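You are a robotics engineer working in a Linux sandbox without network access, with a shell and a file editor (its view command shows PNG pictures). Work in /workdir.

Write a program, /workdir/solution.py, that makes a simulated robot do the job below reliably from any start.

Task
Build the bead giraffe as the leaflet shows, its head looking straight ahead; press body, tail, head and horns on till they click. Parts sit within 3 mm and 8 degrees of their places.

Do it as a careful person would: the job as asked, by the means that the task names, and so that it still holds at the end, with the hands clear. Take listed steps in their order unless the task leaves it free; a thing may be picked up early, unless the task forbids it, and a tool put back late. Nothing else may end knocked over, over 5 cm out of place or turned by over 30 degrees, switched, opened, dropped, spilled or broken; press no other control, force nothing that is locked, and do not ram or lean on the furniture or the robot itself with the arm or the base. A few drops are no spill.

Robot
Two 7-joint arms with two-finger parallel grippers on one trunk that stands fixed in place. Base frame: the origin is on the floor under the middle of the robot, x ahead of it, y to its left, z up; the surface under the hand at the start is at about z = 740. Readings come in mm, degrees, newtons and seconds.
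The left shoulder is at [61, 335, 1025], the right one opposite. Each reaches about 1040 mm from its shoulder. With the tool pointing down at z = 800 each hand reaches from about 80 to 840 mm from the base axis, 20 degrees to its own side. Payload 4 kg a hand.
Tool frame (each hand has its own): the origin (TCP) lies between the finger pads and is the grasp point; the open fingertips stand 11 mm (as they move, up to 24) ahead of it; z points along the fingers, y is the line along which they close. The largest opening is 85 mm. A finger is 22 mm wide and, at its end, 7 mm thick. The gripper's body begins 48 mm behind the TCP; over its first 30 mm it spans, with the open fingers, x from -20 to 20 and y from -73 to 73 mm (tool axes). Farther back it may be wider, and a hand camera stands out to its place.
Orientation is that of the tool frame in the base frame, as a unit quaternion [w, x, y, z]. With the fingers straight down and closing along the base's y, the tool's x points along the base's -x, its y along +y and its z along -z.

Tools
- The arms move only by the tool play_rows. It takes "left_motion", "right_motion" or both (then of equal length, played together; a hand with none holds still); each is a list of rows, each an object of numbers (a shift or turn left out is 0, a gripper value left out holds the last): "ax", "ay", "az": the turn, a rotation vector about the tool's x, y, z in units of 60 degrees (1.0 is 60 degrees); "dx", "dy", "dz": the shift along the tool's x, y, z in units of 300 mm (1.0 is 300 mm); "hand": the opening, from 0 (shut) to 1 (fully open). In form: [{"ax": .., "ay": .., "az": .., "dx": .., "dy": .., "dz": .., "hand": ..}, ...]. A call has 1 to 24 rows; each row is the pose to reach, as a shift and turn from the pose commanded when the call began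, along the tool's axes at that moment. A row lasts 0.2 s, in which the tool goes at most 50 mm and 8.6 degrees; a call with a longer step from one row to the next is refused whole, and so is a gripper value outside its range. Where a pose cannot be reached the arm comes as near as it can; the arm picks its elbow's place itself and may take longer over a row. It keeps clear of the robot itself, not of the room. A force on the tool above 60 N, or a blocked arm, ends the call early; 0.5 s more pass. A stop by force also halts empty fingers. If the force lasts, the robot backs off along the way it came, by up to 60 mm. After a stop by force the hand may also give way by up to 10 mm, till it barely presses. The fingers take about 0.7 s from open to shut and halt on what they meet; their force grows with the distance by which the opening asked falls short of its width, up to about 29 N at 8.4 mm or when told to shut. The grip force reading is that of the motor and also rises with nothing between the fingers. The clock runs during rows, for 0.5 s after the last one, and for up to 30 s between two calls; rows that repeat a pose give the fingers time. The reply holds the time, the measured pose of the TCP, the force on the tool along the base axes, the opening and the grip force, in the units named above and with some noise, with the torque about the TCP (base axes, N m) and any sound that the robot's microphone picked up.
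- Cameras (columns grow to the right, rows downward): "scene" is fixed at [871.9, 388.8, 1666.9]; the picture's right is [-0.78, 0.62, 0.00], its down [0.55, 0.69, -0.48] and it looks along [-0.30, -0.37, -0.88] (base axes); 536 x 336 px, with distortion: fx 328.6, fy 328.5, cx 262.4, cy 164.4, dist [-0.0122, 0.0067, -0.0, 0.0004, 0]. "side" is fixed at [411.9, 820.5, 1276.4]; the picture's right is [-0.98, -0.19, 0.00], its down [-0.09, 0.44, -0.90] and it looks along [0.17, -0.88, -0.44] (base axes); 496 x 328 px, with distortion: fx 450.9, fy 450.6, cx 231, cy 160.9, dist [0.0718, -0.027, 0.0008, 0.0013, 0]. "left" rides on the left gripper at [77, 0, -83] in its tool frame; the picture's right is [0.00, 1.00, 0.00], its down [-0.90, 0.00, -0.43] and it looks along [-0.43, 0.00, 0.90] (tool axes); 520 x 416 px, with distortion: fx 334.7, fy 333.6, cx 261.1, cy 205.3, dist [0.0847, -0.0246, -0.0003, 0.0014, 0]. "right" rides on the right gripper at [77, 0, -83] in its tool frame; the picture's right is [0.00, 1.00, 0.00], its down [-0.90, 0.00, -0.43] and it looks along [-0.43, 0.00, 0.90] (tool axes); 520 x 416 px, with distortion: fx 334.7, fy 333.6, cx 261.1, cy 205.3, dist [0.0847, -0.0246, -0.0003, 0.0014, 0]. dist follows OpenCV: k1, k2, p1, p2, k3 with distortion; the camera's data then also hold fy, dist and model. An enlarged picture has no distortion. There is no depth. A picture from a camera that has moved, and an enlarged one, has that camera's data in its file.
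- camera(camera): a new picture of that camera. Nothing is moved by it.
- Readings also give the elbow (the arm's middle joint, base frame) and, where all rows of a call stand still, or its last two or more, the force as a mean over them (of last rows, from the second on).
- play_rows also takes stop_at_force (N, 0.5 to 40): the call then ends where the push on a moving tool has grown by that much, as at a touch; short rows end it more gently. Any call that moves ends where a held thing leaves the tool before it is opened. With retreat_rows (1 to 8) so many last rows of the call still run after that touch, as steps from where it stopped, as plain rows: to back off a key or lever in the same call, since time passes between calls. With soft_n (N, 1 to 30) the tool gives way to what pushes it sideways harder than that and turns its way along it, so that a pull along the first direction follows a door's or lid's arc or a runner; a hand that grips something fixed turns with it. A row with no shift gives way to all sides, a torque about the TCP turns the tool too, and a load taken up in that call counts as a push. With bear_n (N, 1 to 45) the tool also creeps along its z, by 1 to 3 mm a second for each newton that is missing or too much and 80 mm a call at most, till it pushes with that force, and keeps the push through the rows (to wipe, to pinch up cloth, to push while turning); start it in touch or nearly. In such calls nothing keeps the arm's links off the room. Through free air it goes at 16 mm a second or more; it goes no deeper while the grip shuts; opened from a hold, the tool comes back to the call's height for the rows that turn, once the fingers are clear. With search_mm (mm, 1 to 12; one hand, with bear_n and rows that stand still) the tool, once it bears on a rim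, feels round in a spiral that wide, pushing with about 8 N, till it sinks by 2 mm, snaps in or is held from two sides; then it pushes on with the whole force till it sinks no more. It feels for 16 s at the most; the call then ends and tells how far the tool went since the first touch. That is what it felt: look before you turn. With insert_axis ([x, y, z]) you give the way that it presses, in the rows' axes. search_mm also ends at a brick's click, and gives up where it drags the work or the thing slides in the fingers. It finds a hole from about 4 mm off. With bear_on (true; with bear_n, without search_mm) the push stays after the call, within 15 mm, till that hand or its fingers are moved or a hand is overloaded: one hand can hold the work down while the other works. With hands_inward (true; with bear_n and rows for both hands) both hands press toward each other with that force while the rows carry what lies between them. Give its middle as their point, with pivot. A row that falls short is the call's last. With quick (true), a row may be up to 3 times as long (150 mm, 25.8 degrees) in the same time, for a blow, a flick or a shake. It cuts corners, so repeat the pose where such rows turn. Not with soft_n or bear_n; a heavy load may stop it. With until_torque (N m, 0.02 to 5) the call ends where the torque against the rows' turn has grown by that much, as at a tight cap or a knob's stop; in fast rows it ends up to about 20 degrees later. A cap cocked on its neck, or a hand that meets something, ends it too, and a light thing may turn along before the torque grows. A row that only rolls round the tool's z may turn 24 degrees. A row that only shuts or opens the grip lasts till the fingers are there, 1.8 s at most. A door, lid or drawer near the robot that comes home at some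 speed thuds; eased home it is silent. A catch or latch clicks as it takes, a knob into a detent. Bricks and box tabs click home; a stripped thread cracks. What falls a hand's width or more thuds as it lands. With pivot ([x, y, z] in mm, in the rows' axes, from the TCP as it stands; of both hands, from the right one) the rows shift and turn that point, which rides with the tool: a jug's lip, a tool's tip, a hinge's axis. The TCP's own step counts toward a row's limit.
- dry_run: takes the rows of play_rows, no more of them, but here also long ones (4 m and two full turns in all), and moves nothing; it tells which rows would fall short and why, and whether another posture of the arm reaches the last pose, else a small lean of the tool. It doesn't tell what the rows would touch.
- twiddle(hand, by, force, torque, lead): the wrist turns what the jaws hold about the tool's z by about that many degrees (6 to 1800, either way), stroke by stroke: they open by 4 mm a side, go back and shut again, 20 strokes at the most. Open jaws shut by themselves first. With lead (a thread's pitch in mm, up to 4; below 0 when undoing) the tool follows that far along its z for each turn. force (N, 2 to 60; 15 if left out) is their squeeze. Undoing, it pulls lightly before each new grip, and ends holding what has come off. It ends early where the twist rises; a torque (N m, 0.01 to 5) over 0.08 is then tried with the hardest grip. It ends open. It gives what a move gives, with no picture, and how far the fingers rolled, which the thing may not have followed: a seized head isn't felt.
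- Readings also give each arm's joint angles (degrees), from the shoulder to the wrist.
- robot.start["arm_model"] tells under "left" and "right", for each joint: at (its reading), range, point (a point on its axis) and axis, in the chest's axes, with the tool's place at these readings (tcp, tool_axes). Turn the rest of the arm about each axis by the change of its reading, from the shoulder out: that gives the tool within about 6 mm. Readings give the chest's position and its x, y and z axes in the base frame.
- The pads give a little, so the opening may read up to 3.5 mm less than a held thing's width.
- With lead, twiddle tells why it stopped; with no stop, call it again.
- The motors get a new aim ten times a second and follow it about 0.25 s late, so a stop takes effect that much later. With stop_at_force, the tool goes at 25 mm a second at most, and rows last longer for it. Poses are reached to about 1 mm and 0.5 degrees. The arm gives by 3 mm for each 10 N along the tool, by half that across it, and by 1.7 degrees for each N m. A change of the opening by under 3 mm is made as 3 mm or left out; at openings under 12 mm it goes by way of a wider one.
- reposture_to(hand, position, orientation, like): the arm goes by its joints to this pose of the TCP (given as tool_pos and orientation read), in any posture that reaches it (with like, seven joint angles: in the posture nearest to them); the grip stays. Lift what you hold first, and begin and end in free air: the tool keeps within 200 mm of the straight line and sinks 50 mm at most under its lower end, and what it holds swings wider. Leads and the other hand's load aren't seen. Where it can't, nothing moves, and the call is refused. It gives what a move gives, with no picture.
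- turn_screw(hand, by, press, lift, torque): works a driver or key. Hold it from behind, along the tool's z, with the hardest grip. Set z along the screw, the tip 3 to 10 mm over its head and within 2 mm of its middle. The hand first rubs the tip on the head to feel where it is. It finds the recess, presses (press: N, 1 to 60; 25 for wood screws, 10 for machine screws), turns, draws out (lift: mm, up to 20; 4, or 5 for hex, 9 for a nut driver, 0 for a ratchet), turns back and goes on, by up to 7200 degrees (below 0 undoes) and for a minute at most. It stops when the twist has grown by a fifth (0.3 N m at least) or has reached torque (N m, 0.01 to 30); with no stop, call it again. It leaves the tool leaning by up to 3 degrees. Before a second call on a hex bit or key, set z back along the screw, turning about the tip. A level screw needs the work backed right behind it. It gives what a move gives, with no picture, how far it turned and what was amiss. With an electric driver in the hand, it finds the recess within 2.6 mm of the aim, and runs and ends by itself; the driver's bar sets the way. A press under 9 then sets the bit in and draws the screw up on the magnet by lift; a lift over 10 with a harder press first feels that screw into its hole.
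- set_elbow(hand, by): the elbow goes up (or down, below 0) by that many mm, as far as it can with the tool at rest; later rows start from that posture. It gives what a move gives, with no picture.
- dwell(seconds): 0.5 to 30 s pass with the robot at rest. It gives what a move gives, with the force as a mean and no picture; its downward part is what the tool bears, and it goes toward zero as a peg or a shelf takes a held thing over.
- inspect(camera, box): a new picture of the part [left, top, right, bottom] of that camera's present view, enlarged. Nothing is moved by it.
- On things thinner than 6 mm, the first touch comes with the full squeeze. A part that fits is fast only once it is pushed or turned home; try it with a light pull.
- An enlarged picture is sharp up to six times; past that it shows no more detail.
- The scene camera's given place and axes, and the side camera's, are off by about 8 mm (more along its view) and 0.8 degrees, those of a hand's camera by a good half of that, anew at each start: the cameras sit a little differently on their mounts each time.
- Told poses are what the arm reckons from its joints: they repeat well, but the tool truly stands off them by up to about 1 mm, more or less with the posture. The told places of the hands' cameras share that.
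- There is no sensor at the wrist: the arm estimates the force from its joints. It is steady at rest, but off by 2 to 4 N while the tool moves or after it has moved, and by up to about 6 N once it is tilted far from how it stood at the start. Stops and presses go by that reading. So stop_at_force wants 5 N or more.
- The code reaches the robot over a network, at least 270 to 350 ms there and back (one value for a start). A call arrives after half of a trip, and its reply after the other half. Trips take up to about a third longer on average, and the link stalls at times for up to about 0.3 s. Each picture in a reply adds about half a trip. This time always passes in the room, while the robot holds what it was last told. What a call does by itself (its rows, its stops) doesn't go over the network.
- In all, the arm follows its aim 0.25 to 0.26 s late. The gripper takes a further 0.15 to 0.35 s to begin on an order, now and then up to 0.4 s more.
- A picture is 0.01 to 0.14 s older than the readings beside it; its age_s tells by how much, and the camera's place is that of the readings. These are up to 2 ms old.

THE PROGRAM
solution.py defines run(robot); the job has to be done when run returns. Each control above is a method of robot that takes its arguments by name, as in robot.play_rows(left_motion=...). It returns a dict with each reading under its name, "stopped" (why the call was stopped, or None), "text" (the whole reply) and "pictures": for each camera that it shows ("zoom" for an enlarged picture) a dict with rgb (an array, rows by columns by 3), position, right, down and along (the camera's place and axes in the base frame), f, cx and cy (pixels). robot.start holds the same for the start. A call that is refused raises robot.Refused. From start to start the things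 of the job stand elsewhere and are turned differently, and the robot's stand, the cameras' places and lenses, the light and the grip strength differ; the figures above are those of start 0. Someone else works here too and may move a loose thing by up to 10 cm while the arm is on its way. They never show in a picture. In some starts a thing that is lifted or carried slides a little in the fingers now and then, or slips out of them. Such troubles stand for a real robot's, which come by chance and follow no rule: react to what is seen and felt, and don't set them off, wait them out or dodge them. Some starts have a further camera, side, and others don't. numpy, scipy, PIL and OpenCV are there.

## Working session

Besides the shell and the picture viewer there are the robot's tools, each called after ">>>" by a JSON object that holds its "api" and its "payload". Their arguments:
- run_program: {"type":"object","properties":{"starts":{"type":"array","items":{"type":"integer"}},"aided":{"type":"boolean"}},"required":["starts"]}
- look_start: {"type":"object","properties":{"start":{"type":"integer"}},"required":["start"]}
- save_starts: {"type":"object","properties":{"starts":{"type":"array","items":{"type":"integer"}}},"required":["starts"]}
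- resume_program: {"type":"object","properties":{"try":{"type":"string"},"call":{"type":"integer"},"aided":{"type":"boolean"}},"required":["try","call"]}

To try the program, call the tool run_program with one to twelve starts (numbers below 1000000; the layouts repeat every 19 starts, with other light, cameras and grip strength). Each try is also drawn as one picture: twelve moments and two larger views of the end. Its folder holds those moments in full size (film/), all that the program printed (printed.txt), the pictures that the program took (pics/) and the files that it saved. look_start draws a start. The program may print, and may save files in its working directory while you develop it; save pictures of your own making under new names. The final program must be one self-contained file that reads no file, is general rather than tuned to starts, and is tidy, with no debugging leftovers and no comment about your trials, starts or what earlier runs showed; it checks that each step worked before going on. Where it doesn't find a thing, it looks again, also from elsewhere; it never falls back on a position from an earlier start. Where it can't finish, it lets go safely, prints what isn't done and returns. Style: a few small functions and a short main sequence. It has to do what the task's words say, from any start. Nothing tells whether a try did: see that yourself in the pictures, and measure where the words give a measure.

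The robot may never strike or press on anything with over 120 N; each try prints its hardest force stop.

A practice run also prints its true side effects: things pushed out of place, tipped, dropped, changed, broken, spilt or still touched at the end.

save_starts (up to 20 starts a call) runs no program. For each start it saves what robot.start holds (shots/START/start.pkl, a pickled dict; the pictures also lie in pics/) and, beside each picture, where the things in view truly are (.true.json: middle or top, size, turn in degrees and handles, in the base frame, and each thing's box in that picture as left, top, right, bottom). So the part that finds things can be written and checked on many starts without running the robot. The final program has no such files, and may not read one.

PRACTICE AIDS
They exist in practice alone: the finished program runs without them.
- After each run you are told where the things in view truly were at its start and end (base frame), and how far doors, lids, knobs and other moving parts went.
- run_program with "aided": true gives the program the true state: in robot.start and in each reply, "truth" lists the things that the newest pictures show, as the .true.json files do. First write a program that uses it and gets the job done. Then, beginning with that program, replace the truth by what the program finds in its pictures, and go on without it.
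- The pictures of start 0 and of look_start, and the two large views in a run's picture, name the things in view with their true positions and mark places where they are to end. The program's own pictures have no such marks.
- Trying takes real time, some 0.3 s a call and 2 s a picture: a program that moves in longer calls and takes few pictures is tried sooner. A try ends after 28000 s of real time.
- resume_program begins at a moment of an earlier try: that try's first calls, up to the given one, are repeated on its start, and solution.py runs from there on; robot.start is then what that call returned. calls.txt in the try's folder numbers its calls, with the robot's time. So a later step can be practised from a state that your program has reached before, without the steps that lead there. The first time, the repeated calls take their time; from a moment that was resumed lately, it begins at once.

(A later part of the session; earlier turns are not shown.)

```bash
cd /workdir; ls src dev | head -100; wc -l src/*.py; cat src/00* src/10_geometry.py src/20_shapes.py
```

```text
dev:
D0.pkl
__pycache__
all.sh
build.py
cal0.py
hand_view.py
lib0.py
m.py
meas.py
mont.py
o1.py
o10.py
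o11.py
o12.py
o2.py
o3.py
o4.py
o5.py
o6.py
o7.py
o8.py
o9.py
off.py
p0.py
sol.py
t1.py
t2.py
t_common.py
t_survey.py
views0.pkl

src:
10_geometry.py
20_shapes.py
30_arm.py
40_vision.py
50_search.py
60_world.py
70_plan.py
80_skills.py
90_main.py
   84 src/10_geometry.py
  193 src/20_shapes.py
  223 src/30_arm.py
  233 src/40_vision.py
  154 src/50_search.py
  146 src/60_world.py
  182 src/70_plan.py
  147 src/80_skills.py
   54 src/90_main.py
 1416 total
"""Builds the bead giraffe.

Every part is a few convex solids. The hand cameras are calibrated on the giraffe's base, the
parts are found by fitting their outlines to pictures from several sides, and grasps, regrasps
and routes are picked by checking a model of the hand against these solids. Units are mm and
degrees; a pose is a 4 x 4 matrix in the base frame.
"""
import copy
import itertools
from collections import Counter, namedtuple

import cv2
import numpy as np
from scipy import ndimage
from scipy.optimize import least_squares
from scipy.spatial.transform import Rotation

X, Y, Z = np.eye(3)
DOWN = np.diag([-1.0, 1.0, -1.0])


class Trouble(Exception):
    """A step did not work out; the table has to be looked at again, first at the given place."""

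    def __init__(self, message, place=None):
        super().__init__(message)
        self.place = place


# ---------------------------------------------------------------- poses

def turn(vector):
    return cv2.Rodrigues(np.radians(np.asarray(vector, float)))[0]


def turn_of(R):
    return Rotation.from_matrix(R).as_rotvec(degrees=True)


def pose(p=(0, 0, 0), R=np.eye(3)):
    T = np.eye(4)
    T[:3, :3], T[:3, 3] = R, p
    return T


def inverse(T):
    return pose(-T[:3, :3].T @ T[:3, 3], T[:3, :3].T)


def apply(T, points):
    return np.asarray(points) @ np.swapaxes(T[..., :3, :3], -1, -2) + (T[:, None, :3, 3] if T.ndim > 2 else T[:3, 3])


def point(T, p):
    return T[:3, :3] @ p + T[:3, 3]


def shifted(T, offset):
    return pose(T[:3, 3] + offset, T[:3, :3])


def unit(v):
    return v / (np.linalg.norm(v, axis=-1, keepdims=True) + 1e-12)


def angle(a, b):
    return np.degrees(np.arccos(np.clip((unit(a) * unit(b)).sum(-1), -1, 1)))


def swing(a, b):
    """The rotation vector that takes direction a to direction b the shortest way."""
    return unit(np.cross(a, b) + 1e-9 * np.cross(a, [0.3, 0.9, 0.1])) * angle(a, b)


def hand_frame(spin, lean=(0, 0, 0)):
    return turn(lean) @ turn(spin * Z) @ DOWN


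def lean_and_spin(R):
    lean = swing(-Z, R[:, 2])
    x = turn(-lean) @ R[:, 0]
    return lean, np.degrees(np.arctan2(-x[1], -x[0]))


# ---------------------------------------------------------------- shapes

WARM, YELLOW, RED, WOOD, GREEN, GREY, PALE, DARK = range(8)


class Solid:
    """A convex solid, or with a normal a flat mark on a face; colour names the channel that shows it."""

    def __init__(self, points, colour, lathed=False, normal=None, weight=1.0, fur=0.0):
        self.points, self.colour, self.lathed, self.normal = points, colour, lathed, normal
        self.weight, self.fur = weight, fur
        self.middle, self.half = (points.max(0) + points.min(0)) / 2, np.ptp(points, axis=0) / 2

    def shifted(self, offset):
        return Solid(self.points + offset, self.colour, self.lathed, self.normal, self.weight, self.fur)

    def distance(self, points):
        """Signed distance of points to the box or cylinder around the solid."""
        q = np.abs(points - self.middle)
        if self.lathed:
            q = np.stack([np.hypot(q[..., 0], q[..., 1]), q[..., 2]], -1)
        q = q - self.half[-q.shape[-1]:]
        return np.linalg.norm(np.maximum(q, 0), axis=-1) + np.minimum(q.max(-1), 0)

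    def entry(self, origin, rays):
        """How far rays from an origin run before they enter that box or cylinder; infinite if they miss it."""
        start = origin - self.middle
        with np.errstate(all='ignore'):
            middle, half = -start / rays, self.half / np.abs(rays)
            if self.lathed:
                slope = (rays[:, :2] ** 2).sum(1, keepdims=True)
                middle[:, :2] = -rays[:, :2] @ start[:2, None] / slope
                half[:, :2] = np.sqrt(middle[:, :2] ** 2 - (start[:2] @ start[:2] - self.half[0] ** 2) / slope)
            near, far = (middle - half).max(1), (middle + half).min(1)
            return np.where((near < far) & (far > 0), near, np.inf)

    def skin(self, spacing, pad=0.0):
        """Points on the surface, as rows of x, y, z and a safety pad."""
        axes = [np.linspace(-1, 1, int(2 * h / spacing) + 2) for h in self.half]
        grid = np.stack(np.meshgrid(*axes), -1).reshape(-1, 3)
        grid = grid[np.abs(grid).max(1) > 0.999]
        if self.lathed:
            grid[:, :2] = unit(grid[:, :2]) * np.abs(grid[:, :2]).max(1, keepdims=True)
        return np.c_[self.middle + grid * self.half, np.full(len(grid), pad)]


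def lathe(profile, colour, x=0, y=0, **more):
    a = np.radians(np.arange(0, 360, 12))
    rings = [np.c_[x + r * np.cos(a), y + r * np.sin(a), np.full(len(a), z)] for r, z in profile]
    return Solid(np.concatenate(rings), colour, True, **more)


def box(low, high, colour=DARK, chamfer=0, **more):
    low, high = np.array(low, float), np.array(high, float)
    signs = np.array(list(itertools.product((-1, 1), repeat=3)))
    corners = [(low + high) / 2 + signs * ((high - low) / 2 - chamfer * (1 - e)) for e in np.eye(3)]
    return Solid(np.concatenate(corners), colour, **more)


def hole(r, x, y, z, facing=1):
    return lathe([(r, z)], DARK, x, y, normal=facing * Z)


def rod(x, y, foot, top):
    return lathe([(3, foot), (3, top - 1), (2, top)], WOOD, x, y)


def pin():
    return lathe([(1.9, -PIN), (2.5, 0.6 - PIN), (2.5, 0)], WOOD)


def bead(r, height, colour):
    barrel = [(r - 0.9, 0), (r - 0.15, 3), (r - 0.15, height - 3), (r - 0.9, height)]
    return [lathe(barrel, colour), hole(3.35, 0, 0, height - 0.8), hole(3.35, 0, 0, 0.8, -1)]


def ear(side):
    outline = [(-28, 10, 18), (-28, 10, 24), (-34, 13.5, 16), (-34, 13.5, 26), (-44, 19, 22)]
    return Solid(np.array([(x, side * (y + t), z) for x, y, z in outline for t in (-1, 1)], float), RED, weight=0.0)


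PIN = 9.3
LEG_RODS = [(33, 19), (33, -19), (-33, 14), (-33, -14)]
NECK_ROD, TAIL_HOLE, HORN_HOLES, NECK_SOCKET = (33, 0), (-39, 0), [(-13, 10), (-13, -10)], (-10, 0)
BALL = [(9 * np.cos(a), 19.7 + 9 * np.sin(a)) for a in np.linspace(-1.5, 1.5, 13)]
SHAPES = {
    'base': [box((-69.7, -49.6, 0), (69.7, 49.6, 20), GREEN, 2, weight=0.3)]
            + [rod(x, y, 20, 94) for x, y in LEG_RODS]
            + [lathe([(2.4, 20)], YELLOW, 56.1, y, normal=Z) for y in (-25, 25)],
    'hoof': bead(10.5, 16, RED),
    'leg': bead(9, 45, YELLOW),
    'orange': bead(12, 16, RED),
    'yellow': bead(12, 16, YELLOW),
    'body': [box((-50.9, -27, 0), (50.9, 27, 36), WARM, 2.7), rod(*NECK_ROD, 36, 145), hole(2.7, *TAIL_HOLE, 36)]
            + [hole(3.3, x, y, 0, -1) for x, y in LEG_RODS],
    'head': [box((-28.8, -17.7, 0), (28.8, 17.7, 28), WARM, 2.4), box((11.7, -17.7, 0), (28.8, 17.7, 28), RED, 2.4),
             ear(1), ear(-1), hole(3.2, *NECK_SOCKET, 0, -1)] + [hole(2.7, x, y, 28) for x, y in HORN_HOLES],
    'horn': [lathe([(4.5, 9.5), (6.1, 12.4), (6.1, 19), (4.2, 21.6), (0.5, 22.8)], RED),
             lathe([(4, 0), (4, 9.5)], RED), pin()],
    'tail': [lathe(BALL, RED, weight=0.5, fur=2.3), lathe([(4.5, 0), (4.5, 10)], YELLOW), pin()],
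    'block': [box((-65, -20, 0), (65, 20, 16), WARM, 1, weight=0.3)] + [hole(2.9, x, 0, 16) for x in (-45, 0, 45)],
}
BEADS, PEGS = ('hoof', 'leg', 'orange', 'yellow'), ('horn', 'tail')
SMALL = BEADS + PEGS


class Thing:
    """Solids at a pose; the first of them is its bulk. The score tells how well pictures confirmed it."""

    def __init__(self, kind, T, shape=None):
        self.kind, self.pose, self.shape, self.score = kind, T, shape or SHAPES[kind], 0.0
        self.solids = [s for s in self.shape if s.normal is None]
        self.bulk = self.solids[0]

    @property
    def centre(self):
        return point(self.pose, self.bulk.middle)

    def at(self, T):
        thing = copy.copy(self)
        thing.pose = T
        return thing

    def corners(self):
        return apply(self.pose, np.concatenate([s.points for s in self.solids]))

    def skin(self, spacing=7):
        points = np.concatenate([s.skin(spacing) for s in self.solids])
        return np.c_[apply(self.pose, points[:, :3]), points[:, 3]]

    def distance(self, points):
        local = apply(inverse(self.pose), points)
        return np.min([s.distance(local) for s in self.solids], axis=0)


def entries(things, origin, rays):
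    """For each solid of the things, the solid and where rays from an origin enter it."""
    for thing in things:
        start, local = point(inverse(thing.pose), origin), rays @ thing.pose[:3, :3]
        for solid in thing.solids:
            yield solid, solid.entry(start, local)


def in_sight(points, eye, things):
    depths = np.linalg.norm(points - eye, axis=1)
    return np.all([entry > depths - 2.5 for _, entry in entries(things, eye, unit(points - eye))], axis=0)


def fingertip(opening):
    """How far the fingertips stand ahead of the TCP."""
    return np.sqrt(57.15 ** 2 - (opening / 2 - 5.7) ** 2) - 33.0


def finger_solids(opening):
    """Pad, fingertip, link and knuckle of one finger, then of the other, in the tool frame."""
    y, tip = opening / 2, fingertip(opening)
    finger = [box((-11, y, tip - 37.5), (11, y + 7.5, tip)),
              box((-7, y + 7, tip - 42), (7, y + 13, tip - 6)),
              box((-14, y + 3, tip - 58), (14, y + 31, tip - 40)),
              box((-19, y * 0.6 + 4, -98), (19, 64 + y / 5, tip - 58))]
    return finger + [Solid(solid.points * [1, -1, 1], DARK) for solid in finger]


def hand_skin(opening, pads=True, cache={}):
    """Points on the hand and wrist in the tool frame."""
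    key = round(opening), pads
    if key not in cache:
        fingers = zip(finger_solids(key[0]), (5, 7, 10, 16) * 2, (0, 1, 2, 4) * 2)
        cache[key] = np.concatenate([solid.skin(spacing, pad) for solid, spacing, pad in fingers if pads or pad] + [
            box((-15, -25, -98), (15, 25, -48)).skin(10, 2),
            lathe([(39, -145), (39, -96)], DARK).skin(18, 6),
            box((-58, -20, -120), (-36, 20, -78)).skin(16, 6),
            box((36, -15, -122), (102, 15, -74)).skin(16, 8),
            box((40, -48, -178), (92, 48, -148)).skin(24, 12),
            lathe([(48, -355), (48, -145)], DARK).skin(32, 18)])
    return cache[key]


def clearance(poses, points, things, most=30.0):
    """For each pose, the least gap between the padded points and the things."""
    where = apply(np.reshape(poses, (-1, 4, 4)), points[:, :3])
    flat, pads = where.reshape(-1, 3), np.tile(points[:, 3], len(where))
    gaps = np.full(len(flat), most)
    for thing in things:
        corners = thing.corners()
        low, high = corners.min(0) - most, corners.max(0) + most
        near = np.flatnonzero(flat[:, 2] < high[2])
        near = near[((flat[near] > low) & (flat[near] < high)).all(1)]
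        if len(near):
            gaps[near] = np.minimum(gaps[near], thing.distance(flat[near]) - pads[near])
    return gaps.reshape(len(where), -1).min(1)

cat: 'src/00*': No such file or directory
```

```bash
cd /workdir; cat src/30_arm.py src/40_vision.py
```

```text
# ---------------------------------------------------------------- arms

UPPER_ARM, FOREARM, WRIST = 421.0, 314.5, 309.5
CAMERA_FACING = 25.6  # the hand camera is tilted by this toward the fingers


def rows_from(start, poses, opening=None):
    rows, turned = [], np.zeros(3)
    for T in poses:
        step = inverse(start) @ T
        short = turn_of(step[:3, :3])
        turned = min(short, short - 360 * unit(short), key=lambda v: np.linalg.norm(v - turned))
        values = [*(step[:3, 3] / 300), *(turned / 60)]
        rows.append(dict(zip(('dx', 'dy', 'dz', 'ax', 'ay', 'az'), map(float, values))))
        if opening is not None:
            rows[-1]['hand'] = float(np.clip(opening / 85, 0, 1))
    return rows


def between(a, b, millimetres, degrees, ease=False):
    """Poses from a to b, which are given as position, lean and spin."""
    span = b - a
    n = max(np.linalg.norm(span[:3]) / millimetres, (np.linalg.norm(span[3:6]) + abs(span[6])) / degrees)
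    steps = np.ones(int(n) + 1)
    if ease and n > 1:
        steps = np.r_[0.35, 0.7, steps[1:], 0.7, 0.35]
    states = a + np.outer(np.cumsum(steps) / steps.sum(), span)
    return [pose(s[:3], hand_frame(s[6], s[3:6])) for s in states]


class Arm:
    def __init__(self, robot, world, side):
        self.robot, self.world, self.side = robot, world, side
        self.outward = Y if side == 'left' else -Y
        self.reading, self.offset = robot.start, np.zeros(3)
        self.shoulder = np.add(robot.start['chest position'], robot.start['arm_model'][side]['point'][1])
        self.aim, self.readings = self.pose, 1  # the commanded pose, and how many readings vouch for it
        picture = robot.start['pictures'][side]
        self.mount = inverse(self.pose) @ camera_pose(picture)
        self.lens = picture['f'], np.array([picture['cx'], picture['cy']]), np.array(picture['rgb'].shape[1::-1])
        self.correction = np.eye(4)
        self.white = np.ones(3)
        self.load = None  # the held thing, posed in the tool frame
        self.source = None  # the pose in which the hand took it
        self.barred = []  # poses that did not work

    def read(self, name):
        return np.array(self.reading[f'{self.side}_{name}'], float)

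    @property
    def pose(self):
        R = Rotation.from_quat(np.roll(self.read('orientation'), -1)).as_matrix()
        return pose(self.read('tool_pos') + self.offset, R)

    @property
    def opening(self):
        return float(self.read('opening'))

    def fingers(self, T):
        return Thing('fingers', T, finger_solids(self.opening))

    def held(self, T):
        """The held thing as it lies in the room when the hand is at a pose."""
        return self.load.at(T @ self.load.pose)

    # -- reach

    def elbow(self, T):
        """Where the elbow will be about, and the distance from shoulder to wrist."""
        line = T[..., :3, 3] - WRIST * T[..., :3, 2] - self.shoulder
        span = np.linalg.norm(line, axis=-1, keepdims=True)
        along = (UPPER_ARM ** 2 - FOREARM ** 2 + span ** 2) / (2 * span)
        across = unit(np.cross(Z, line)) * self.outward[1]
        up = unit(Z - unit(line) * unit(line)[..., 2:])
        height = np.sqrt(np.maximum(UPPER_ARM ** 2 - along ** 2, 0))
        return self.shoulder + unit(line) * along + height * (0.9 * up + 0.436 * across), span[..., 0]

    def strain(self, T):
        """0 where the arm is at ease, rising toward its limits, and infinite beyond them."""
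        elbow, span = self.elbow(T)
        forearm = T[..., :3, 3] - WRIST * T[..., :3, 2] - elbow
        bend = angle(forearm, T[..., :3, 2])
        local = np.einsum('...i,...ij->...j', forearm, T[..., :3, :3])
        roll = np.abs(np.degrees(np.arctan2(local[..., 1], local[..., 0])))
        slack = np.stack([(726 - span) / 35, (span - 290) / 60, (114 - bend) / 12, (bend - 12) / 20, (172 - roll) / 20])
        return np.where(slack.min(0) > 0, (np.maximum(1 - slack, 0) ** 2).sum(0), np.inf)

    def state(self, T, elbow=None):
        """Position, lean and spin of a pose, the spin counted the way the last joint allows."""
        lean, spin = lean_and_spin(T[:3, :3])
        elbow = self.elbow(T)[0] if elbow is None else elbow
        forearm = turn(-lean) @ (T[:3, 3] - WRIST * T[:3, 2] - elbow)
        stop = np.degrees(np.arctan2(forearm[1], forearm[0]))
        return np.r_[T[:3, 3], lean, stop + (spin - stop) % 360]

    def leaning(self, spin, lean, place):
        """The hand's frame with its wrist leaning toward the shoulder, as seen from a place."""
        return hand_frame(spin, unit(np.cross(Z, self.shoulder - place)) * lean)

    # -- moving

    def call(self, poses, opening=None, **options):
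        """Plays poses as rows and keeps track of the commanded pose; returns why it was stopped, if it was."""
        rows = rows_from(self.aim, poses, opening)
        self.reading = self.robot.play_rows(**{self.side + '_motion': rows}, **options)
        miss = inverse(poses[-1]) @ self.pose
        if self.reading['stopped'] or 'bear_n' in options or np.linalg.norm(miss[:3, 3]) > 2.5:
            self.aim, self.readings = self.pose, 1
        else:
            self.readings = min(self.readings + 1, 6)
            self.aim = poses[-1] @ pose(miss[:3, 3] / self.readings, turn(turn_of(miss[:3, :3]) / self.readings))
        return self.reading['stopped']

    def follow(self, poses, opening=None):
        poses = poses + poses[-1:]
        for i in range(0, len(poses), 20):
            if self.call(poses[i:i + 20], opening):
                raise Trouble(f"the {self.side} arm was stopped: {self.reading['stopped']}", self.pose[:3, 3])
        if np.linalg.norm(self.pose[:3, 3] - poses[-1][:3, 3]) > 20:
            raise Trouble(f'the {self.side} arm fell short')

    def line(self, goal, millimetres=30, degrees=6, start=None):
        """Poses on the short straight way to a goal."""
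        a, b = self.state(self.aim if start is None else start), self.state(goal)
        b[6] = a[6] + (b[6] - a[6] + 180) % 360 - 180
        return between(a, b, millimetres, degrees, ease=True)

    def glide(self, goal, millimetres=30):
        self.follow(self.line(goal, millimetres))

    def feel(self, goal, force, millimetres):
        """Moves straight to a goal unless the tool meets something; returns the distance that is left."""
        poses = self.line(goal, millimetres)
        for i in range(0, len(poses), 24):
            if self.call(poses[i:i + 24], stop_at_force=force):
                return np.linalg.norm(goal[:3, 3] - self.pose[:3, 3])
        return 0.0

    def grip(self, opening):
        self.call([self.aim] * 3, opening)

    def in_reach(self, poses):
        if len(poses) > 24:
            poses = [poses[i] for i in np.linspace(0, len(poses) - 1, 24).round().astype(int)]
        try:
            reply = self.robot.dry_run(**{self.side + '_motion': rows_from(self.aim, poses)})
        except self.robot.Refused:
            return False
        return 'fall short' not in reply['text']

    def skin(self, opening=None):
        hand = hand_skin(self.opening if opening is None else opening)
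        return hand if self.load is None else np.concatenate([hand, self.load.skin()])

    def routes(self, goal):
        """Ways to a goal that keep clear of everything, the lowest first."""
        a, b = self.state(self.aim, self.read('elbow')), self.state(goal)
        points, things = self.skin(), self.world.obstacles()
        margin = min(12, clearance([self.aim, goal], points, things).min() - 1)
        low = max(a[2], b[2])
        for extra, height in itertools.product((0, 360, -360), (None, *np.arange(low, 1200, 40))):
            end = b + np.eye(7)[6] * extra
            if abs(end[6] - a[6]) > 350:
                continue
            stops = [a, end]
            if height is not None:
                stops[1:1] = [self.drawn_in(np.r_[s[:2], height, s[3:]]) for s in stops]
            legs = [(p, q) for p, q in zip(stops, stops[1:]) if np.abs(p - q).max() > 0.01] or [(a, end)]
            if all(clearance(between(p, q, 15, 8), points, things, 15).min() >= margin for p, q in legs):
                yield legs

    def drawn_in(self, state):
        """The state, moved toward the shoulder if it lies beyond the arm's length."""
        while self.elbow(pose(state[:3], hand_frame(state[6], state[3:6])))[1] > 726 and state[0] > 300:
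            state[:2] += 8 * unit(self.shoulder - state[:3])[:2]
        return state

    def travel(self, goal, beyond=(), opening=None):
        """Goes to a goal if there is a way, and the poses beyond it can be reached from there."""
        for legs in itertools.islice(self.routes(goal), 0, 12, 2):
            if self.in_reach([T for p, q in legs for T in between(p, q, 150, 40)] + list(beyond)):
                speed = (47, 8) if self.load is None else (36, 7)
                path = []
                for p, q in legs:
                    path += path[-1:] + between(p, q, *speed, ease=True)
                self.follow(path, opening)
                return True
        return False

    def park(self):
        goal = pose(self.outward * 470 + (330, 0, 1060), hand_frame(self.outward[1] * 80))
        if np.linalg.norm(self.pose[:3, 3] - goal[:3, 3]) > 10 and not self.travel(goal):
            raise Trouble(f'the {self.side} arm found no way back')

    # -- looking

    def picture(self, box):
        reply = self.robot.inspect(camera=self.side, box=[float(b) for b in box])
        return View(reply['pictures']['zoom'], self)

    def zoom(self, target, size):
        """An enlarged picture that takes in a ball of the given size about a place."""
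        f, centre, extent = self.lens
        q = point(inverse(self.pose @ self.mount @ self.correction), target)
        middle = centre + f * q[:2] / q[2]
        half = np.minimum(f * size / 2 * np.linalg.norm(q) / q[2] ** 2 * np.array([1.25, 1]), extent / 2)
        middle = np.clip(middle, half, extent - half)
        return self.picture([*(middle - half), *(middle + half)])

    def viewpoint(self, R, target, reach, ahead=18, aside=0):
        """The pose that shows a place at these angles from the fingers' direction."""
        ray = unit(np.array([-np.tan(np.radians(ahead)), np.tan(np.radians(aside)), 1]))
        return pose(target - R @ (self.mount[:3, 3] + reach * ray), R)

    def visit(self, goals):
        """Goes to the first of the goals that is free and can be reached."""
        for goal in goals:
            free = np.isfinite(self.strain(goal)) and clearance(goal, self.skin(), self.world.obstacles())[0] > 12
            if free and self.travel(goal):
                return True
        return False


# ---------------------------------------------------------------- pictures and fitting

COARSE, FINE = (9, 9, 6, 4, 3), (3, 2, 1.5, 1, 1)


def camera_pose(picture):
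    axes = np.stack([picture['right'], picture['down'], picture['along']], 1)
    return pose(picture['position'], Rotation.from_matrix(axes).as_matrix())


def ramp(x, zero, one):
    return np.clip((x - zero) / (one - zero), 0, 1)


def colour_channels(image):
    """How well each pixel fits each of the colours."""
    hue, sat, value = cv2.split(cv2.cvtColor(image + 2, cv2.COLOR_RGB2HSV))
    hue = (hue + 60) % 360 - 60
    dim = ramp(value, 62, 38)
    warm = ramp(sat - 0.08 * dim, 0.25, 0.52) * ramp(hue, -15, -5) * ramp(hue - 8 * dim, 75, 58)
    channels = [warm,
                warm * ramp(hue, 33, 41) * ramp(sat, 0.4, 0.7),
                warm * np.maximum(ramp(hue, 40, 33), dim),
                warm * ramp(hue, 26, 32),
                ramp(sat, 0.3, 0.6) * ramp(hue, 62, 80) * ramp(hue, 140, 125),
                ramp(sat, 0.2, 0.08) * ramp(value, 25, 50),
                ramp(sat, 0.08, 0.2) * ramp(hue, 80, 100) * ramp(hue, 190, 170),
                np.log(260 / value) / 5]
    return [(255 * np.clip(c, 0, 1)).astype(np.uint8) for c in channels]


def white_of(views):
    """The colour cast and gain of a camera, taken from the grey mat and the white leaflets."""
    pixels = np.concatenate([view.rgb[::6, ::6].reshape(-1, 3) for view in views])
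    shades = np.log(pixels[pixels.min(1) > 30].astype(float))
    tints = shades - shades.mean(1, keepdims=True)
    pale = tints[np.linalg.norm(tints, axis=1) < 0.4]
    cast = np.median(pale[pale[:, 1] < np.percentile(pale[:, 1], 25)], 0)
    for _ in range(15):
        weights = np.exp(-((tints - cast) ** 2).sum(1) / 0.003)
        cast = np.average(tints, 0, weights)
    return np.exp(np.average(shades, 0, weights)) / 140


class View:
    def __init__(self, picture, arm):
        self.arm, self.rgb, self.told = arm, picture['rgb'], camera_pose(picture)
        self.f, self.centre = picture['f'], np.array([picture['cx'], picture['cy']])
        self.size = np.array(self.rgb.shape[1::-1])
        self.fingers = arm.fingers(arm.pose)
        self.develop()

    def develop(self):
        self.channels = colour_channels(cv2.GaussianBlur(self.rgb * np.float32(1 / self.arm.white), (0, 0), 0.7))
        return self

    @property
    def pose(self):
        return shifted(self.told @ self.arm.correction, self.arm.offset)

    def project(self, points):
        T = self.pose
        q = (points - T[:3, 3]) @ T[:3, :3]
        return q[..., :2] / np.maximum(q[..., 2:], 1) * self.f + self.centre, q

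    def sees(self, pixels, border=3):
        return ((pixels > border) & (pixels < self.size - 1 - border)).all(-1)

    def cover(self, things):
        """Mask of the pixels that these things fill."""
        mask = np.zeros(self.size[::-1], np.uint8)
        for thing in things:
            for solid in thing.solids:
                pixels = self.project(apply(thing.pose, solid.points))[0]
                cv2.fillConvexPoly(mask, cv2.convexHull(np.clip(pixels, -9999, 9999).astype(np.int32)), 1)
        return cv2.dilate(mask, np.ones((5, 5)))

    def ground(self, image, corner, cell, shape):
        """An image of this view laid flat on a level grid, whose rows run along x."""
        lens = np.array([[self.f, 0, self.centre[0]], [0, self.f, self.centre[1]], [0, 0, 1]])
        H = lens @ self.pose[:3, :3].T @ np.c_[cell * Y, cell * X, corner - self.pose[:3, 3]]
        return cv2.warpPerspective(image, H, tuple(shape[::-1]), flags=cv2.INTER_LINEAR | cv2.WARP_INVERSE_MAP)


def sample(image, pixels, normals, offsets):
    where = (pixels[:, None] + normals[:, None] * offsets[..., None]).astype(np.float32)
    return cv2.remap(image, where, None, cv2.INTER_LINEAR, borderMode=cv2.BORDER_REPLICATE).astype(np.float32)


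def find_edges(view, colour, pixels, normals, reach, rough, sharp):
    """How far out along each normal a thing of this colour ends, and how clearly."""
    offsets, rows = np.arange(-13, 14) * max(reach / 10, 0.6), np.arange(len(pixels))
    profile = cv2.blur(sample(view.channels[colour], pixels, normals, offsets), (3, 1)) / (30 if colour == DARK else 255)
    clarity = np.maximum(profile[:, 1:-5] - profile[:, 5:-1], 0)
    if colour != DARK and not rough:
        shades = cv2.blur(np.log(sample(view.rgb, pixels, normals, offsets) + 20), (3, 1))
        contrast = ramp(np.linalg.norm(shades[:, 1:-5] - shades[:, 5:-1], axis=2), 0.15, 0.8)
        clarity = 0.7 * clarity + 0.4 * contrast * profile[:, 1:-5]
    best = np.argmax(clarity * (1 - 0.3 * np.linspace(-1, 1, 21) ** 2), 1)
    peak = np.maximum(clarity - 0.7 * clarity[rows, best, None], 0) * (np.abs(np.arange(21) - best[:, None]) < 3) + 1e-9
    offsets = peak @ offsets[3:-3] / peak.sum(1)
    if sharp:
        near = offsets[:, None] + np.arange(-6, 7) * 0.5
        colours = sample(view.rgb, pixels, normals, near)
        peak = ((colours[:, 2:] - colours[:, :-2]) ** 2).sum(2) ** 2 * np.sqrt(np.hanning(13)[1:-1]) + 1e-9
        offsets = (peak * near[:, 1:-1]).sum(1) / peak.sum(1)
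    return offsets, ramp(clarity[rows, best], 0.15, 0.85)


Edges = namedtuple('Edges', 'place outward offset strength weight solid colour')


def outline(view, solid, T, reach):
    """Points around a solid's silhouette, with the distance to the edge that the picture shows."""
    corners, camera = apply(T, solid.points), view.pose
    facing = solid.normal is None or angle(T[:3, :3] @ solid.normal, camera[:3, 3] - corners[0]) < 70
    pixels, q = view.project(corners)
    scale = view.f / q[:, 2].mean()
    a = cv2.convexHull(pixels.astype(np.float32), returnPoints=False)[:, 0]
    b = np.r_[a[1:], a[0]]
    sides = pixels[b] - pixels[a]
    lengths = np.hypot(*sides.T) + 1e-9
    ends = np.cumsum(lengths)
    n = int(np.clip(ends[-1] / scale / 1.5, 16, 120))
    along = (np.arange(n) + 0.5) * ends[-1] / n
    k = np.searchsorted(ends, along)
    places = corners[b[k]] + (corners[a[k]] - corners[b[k]]) * ((ends[k] - along) / lengths[k])[:, None]
    pixels, q = view.project(places)
    normals = sides[k, ::-1] * [1, -1] / lengths[k, None]
    pixels += normals * solid.fur * scale
    offsets, strength = find_edges(view, solid.colour, pixels, normals, reach * scale, reach > 3, reach <= 1.5)
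    outward = np.c_[normals, -(normals * q[:, :2]).sum(1) / q[:, 2]] @ camera[:3, :3].T
    weight = solid.weight * facing * view.sees(pixels) * (q[:, 2] > 30)
    return Edges(places, outward, offsets * q[:, 2] / view.f, strength, weight, np.full(n, solid), np.full(n, solid.colour))


def join(edges):
    return Edges(*map(np.concatenate, zip(*edges)))


def unhidden(edges, view, things):
    """The edges, with no weight where the things hide them and little where they back them in a like colour."""
    eye, weight = view.pose[:3, 3], edges.weight.copy()
    sight = edges.place + 0.6 * edges.outward - eye
    depth, backed = np.linalg.norm(sight, axis=1), np.zeros(len(weight), bool)
    for solid, entry in entries(things, eye, unit(sight)):
        met = np.isfinite(entry) & (edges.solid != solid)
        weight[met & (entry < depth - 2.5)] = 0
        if solid.colour <= WOOD:
            backed |= met & (edges.colour <= WOOD) & ((edges.colour == WARM) | ((edges.colour == RED) == (solid.colour == RED)))
    return edges._replace(weight=weight * np.where(backed, 0.2, 1))


def edges_of(thing, view, reach, others=()):
    """The outlines of a thing's solids and marks in a view."""
    solids = [solid for solid in thing.shape if solid.weight and (solid.normal is None or reach < 10)]
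    return unhidden(join([outline(view, solid, thing.pose, reach) for solid in solids]), view, [thing, *others])


def motion(edges, centre, R=np.eye(3)):
    """How the edges move with a shift along, and a turn about, the axes R at a centre."""
    return np.c_[edges.outward @ R, np.radians(np.cross(edges.place - centre, edges.outward) @ R)]


def solve(J, edges, reach, spread, gone=0):
    """The robust step that brings the outline onto the edges; spread is what is expected before looking."""
    step, prior = np.zeros(J.shape[1]), 1 / np.square(spread)
    for _ in range(3):
        w = edges.weight * edges.strength / (1 + ((edges.offset - J @ step) / (0.3 * reach)) ** 2)
        step = np.linalg.solve(J.T @ (J * w[:, None]) + np.diag(prior), J.T @ (w * edges.offset) - prior * gone)
    return step


def moved(T, step, centre, R=np.eye(3)):
    rotation = turn(R @ step[3:])
    return pose(centre + R @ step[:3] - rotation @ centre, rotation) @ T


def fit(thing, views, reaches, spread=(10, 10, 10, 20, 20, 20), R=np.eye(3), others=(), focus=None):
    """The thing, moved to where the views show it.

    Spread limits its shift and turn along the axes R, and edges near the points of focus count most.
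    """
    gone = np.zeros(6)
    for reach in reaches:
        edges = join([edges_of(thing, view, reach, others) for view in views])
        centre = thing.centre if focus is None else apply(thing.pose, focus).mean(0)
        if focus is not None:
            away = np.linalg.norm(edges.place[:, None] - apply(thing.pose, focus), axis=2).min(1)
            edges = edges._replace(weight=edges.weight * 3 / (1 + (away / 20) ** 2) ** 2)
        step = solve(motion(edges, centre, R), edges, reach, spread, gone)
        thing, gone = thing.at(moved(thing.pose, step, centre, R)), gone + step
    return thing


def match(thing, views, others=()):
    """The share of a thing's outline that the views confirm, leaving out what others cover."""
    found, visible, whole = 0.0, 0.0, 1e-9
    for view in views:
        own = edges_of(thing, view, 1.5)
        edges = unhidden(own, view, [view.fingers, *others])
        J = edges.outward @ view.pose[:3, :2]
        miss = edges.offset - J @ solve(J, edges, 3, (0.6, 0.6))
        found += edges.weight @ (edges.strength / (1 + (miss / 0.7) ** 2))
        visible, whole = visible + edges.weight.sum(), whole + own.weight.sum()
    return found / max(visible, whole / 2)


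def best_views(views, place, count):
    """Views that show a place, from directions that differ as much as can be."""
    left = [view for view in views if view.sees(view.project(place)[0], 20)]
    left.sort(key=lambda view: np.linalg.norm(view.pose[:3, 3] - place) / view.f)
    chosen = left[:1]
    while len(chosen) < min(count, len(left)):
        chosen.append(max((view for view in left if view not in chosen),
                          key=lambda view: min(angle(view.pose[:3, 3] - place, c.pose[:3, 3] - place) for c in chosen)))
    return chosen


def calibrate(arm, base, views, floors):
    """Finds how the hand's camera truly sits, from views of the base; returns the base."""
    for reach in (12, 12, *COARSE, *FINE, 1):
        base = settle(base, floors, 20) if reach < 5 else base
        found = [edges_of(base, view, reach) for view in views]
        edges = join(found)
        J = np.concatenate([-motion(e, view.pose[:3, 3], view.pose[:3, :3]) for e, view in zip(found, views)])
        gone = np.r_[np.zeros(6), arm.correction[:3, 3], turn_of(arm.correction[:3, :3])]
        step = solve(np.c_[motion(edges, base.centre), J], edges, reach, [10, 10, 0.02, 5, 5, 5] + [5] * 3 + [0.6] * 3, gone)
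        base = base.at(moved(base.pose, step[:6], base.centre))
        arm.correction = arm.correction @ pose(step[6:9], turn(step[9:]))
    return settle(base, floors)
```

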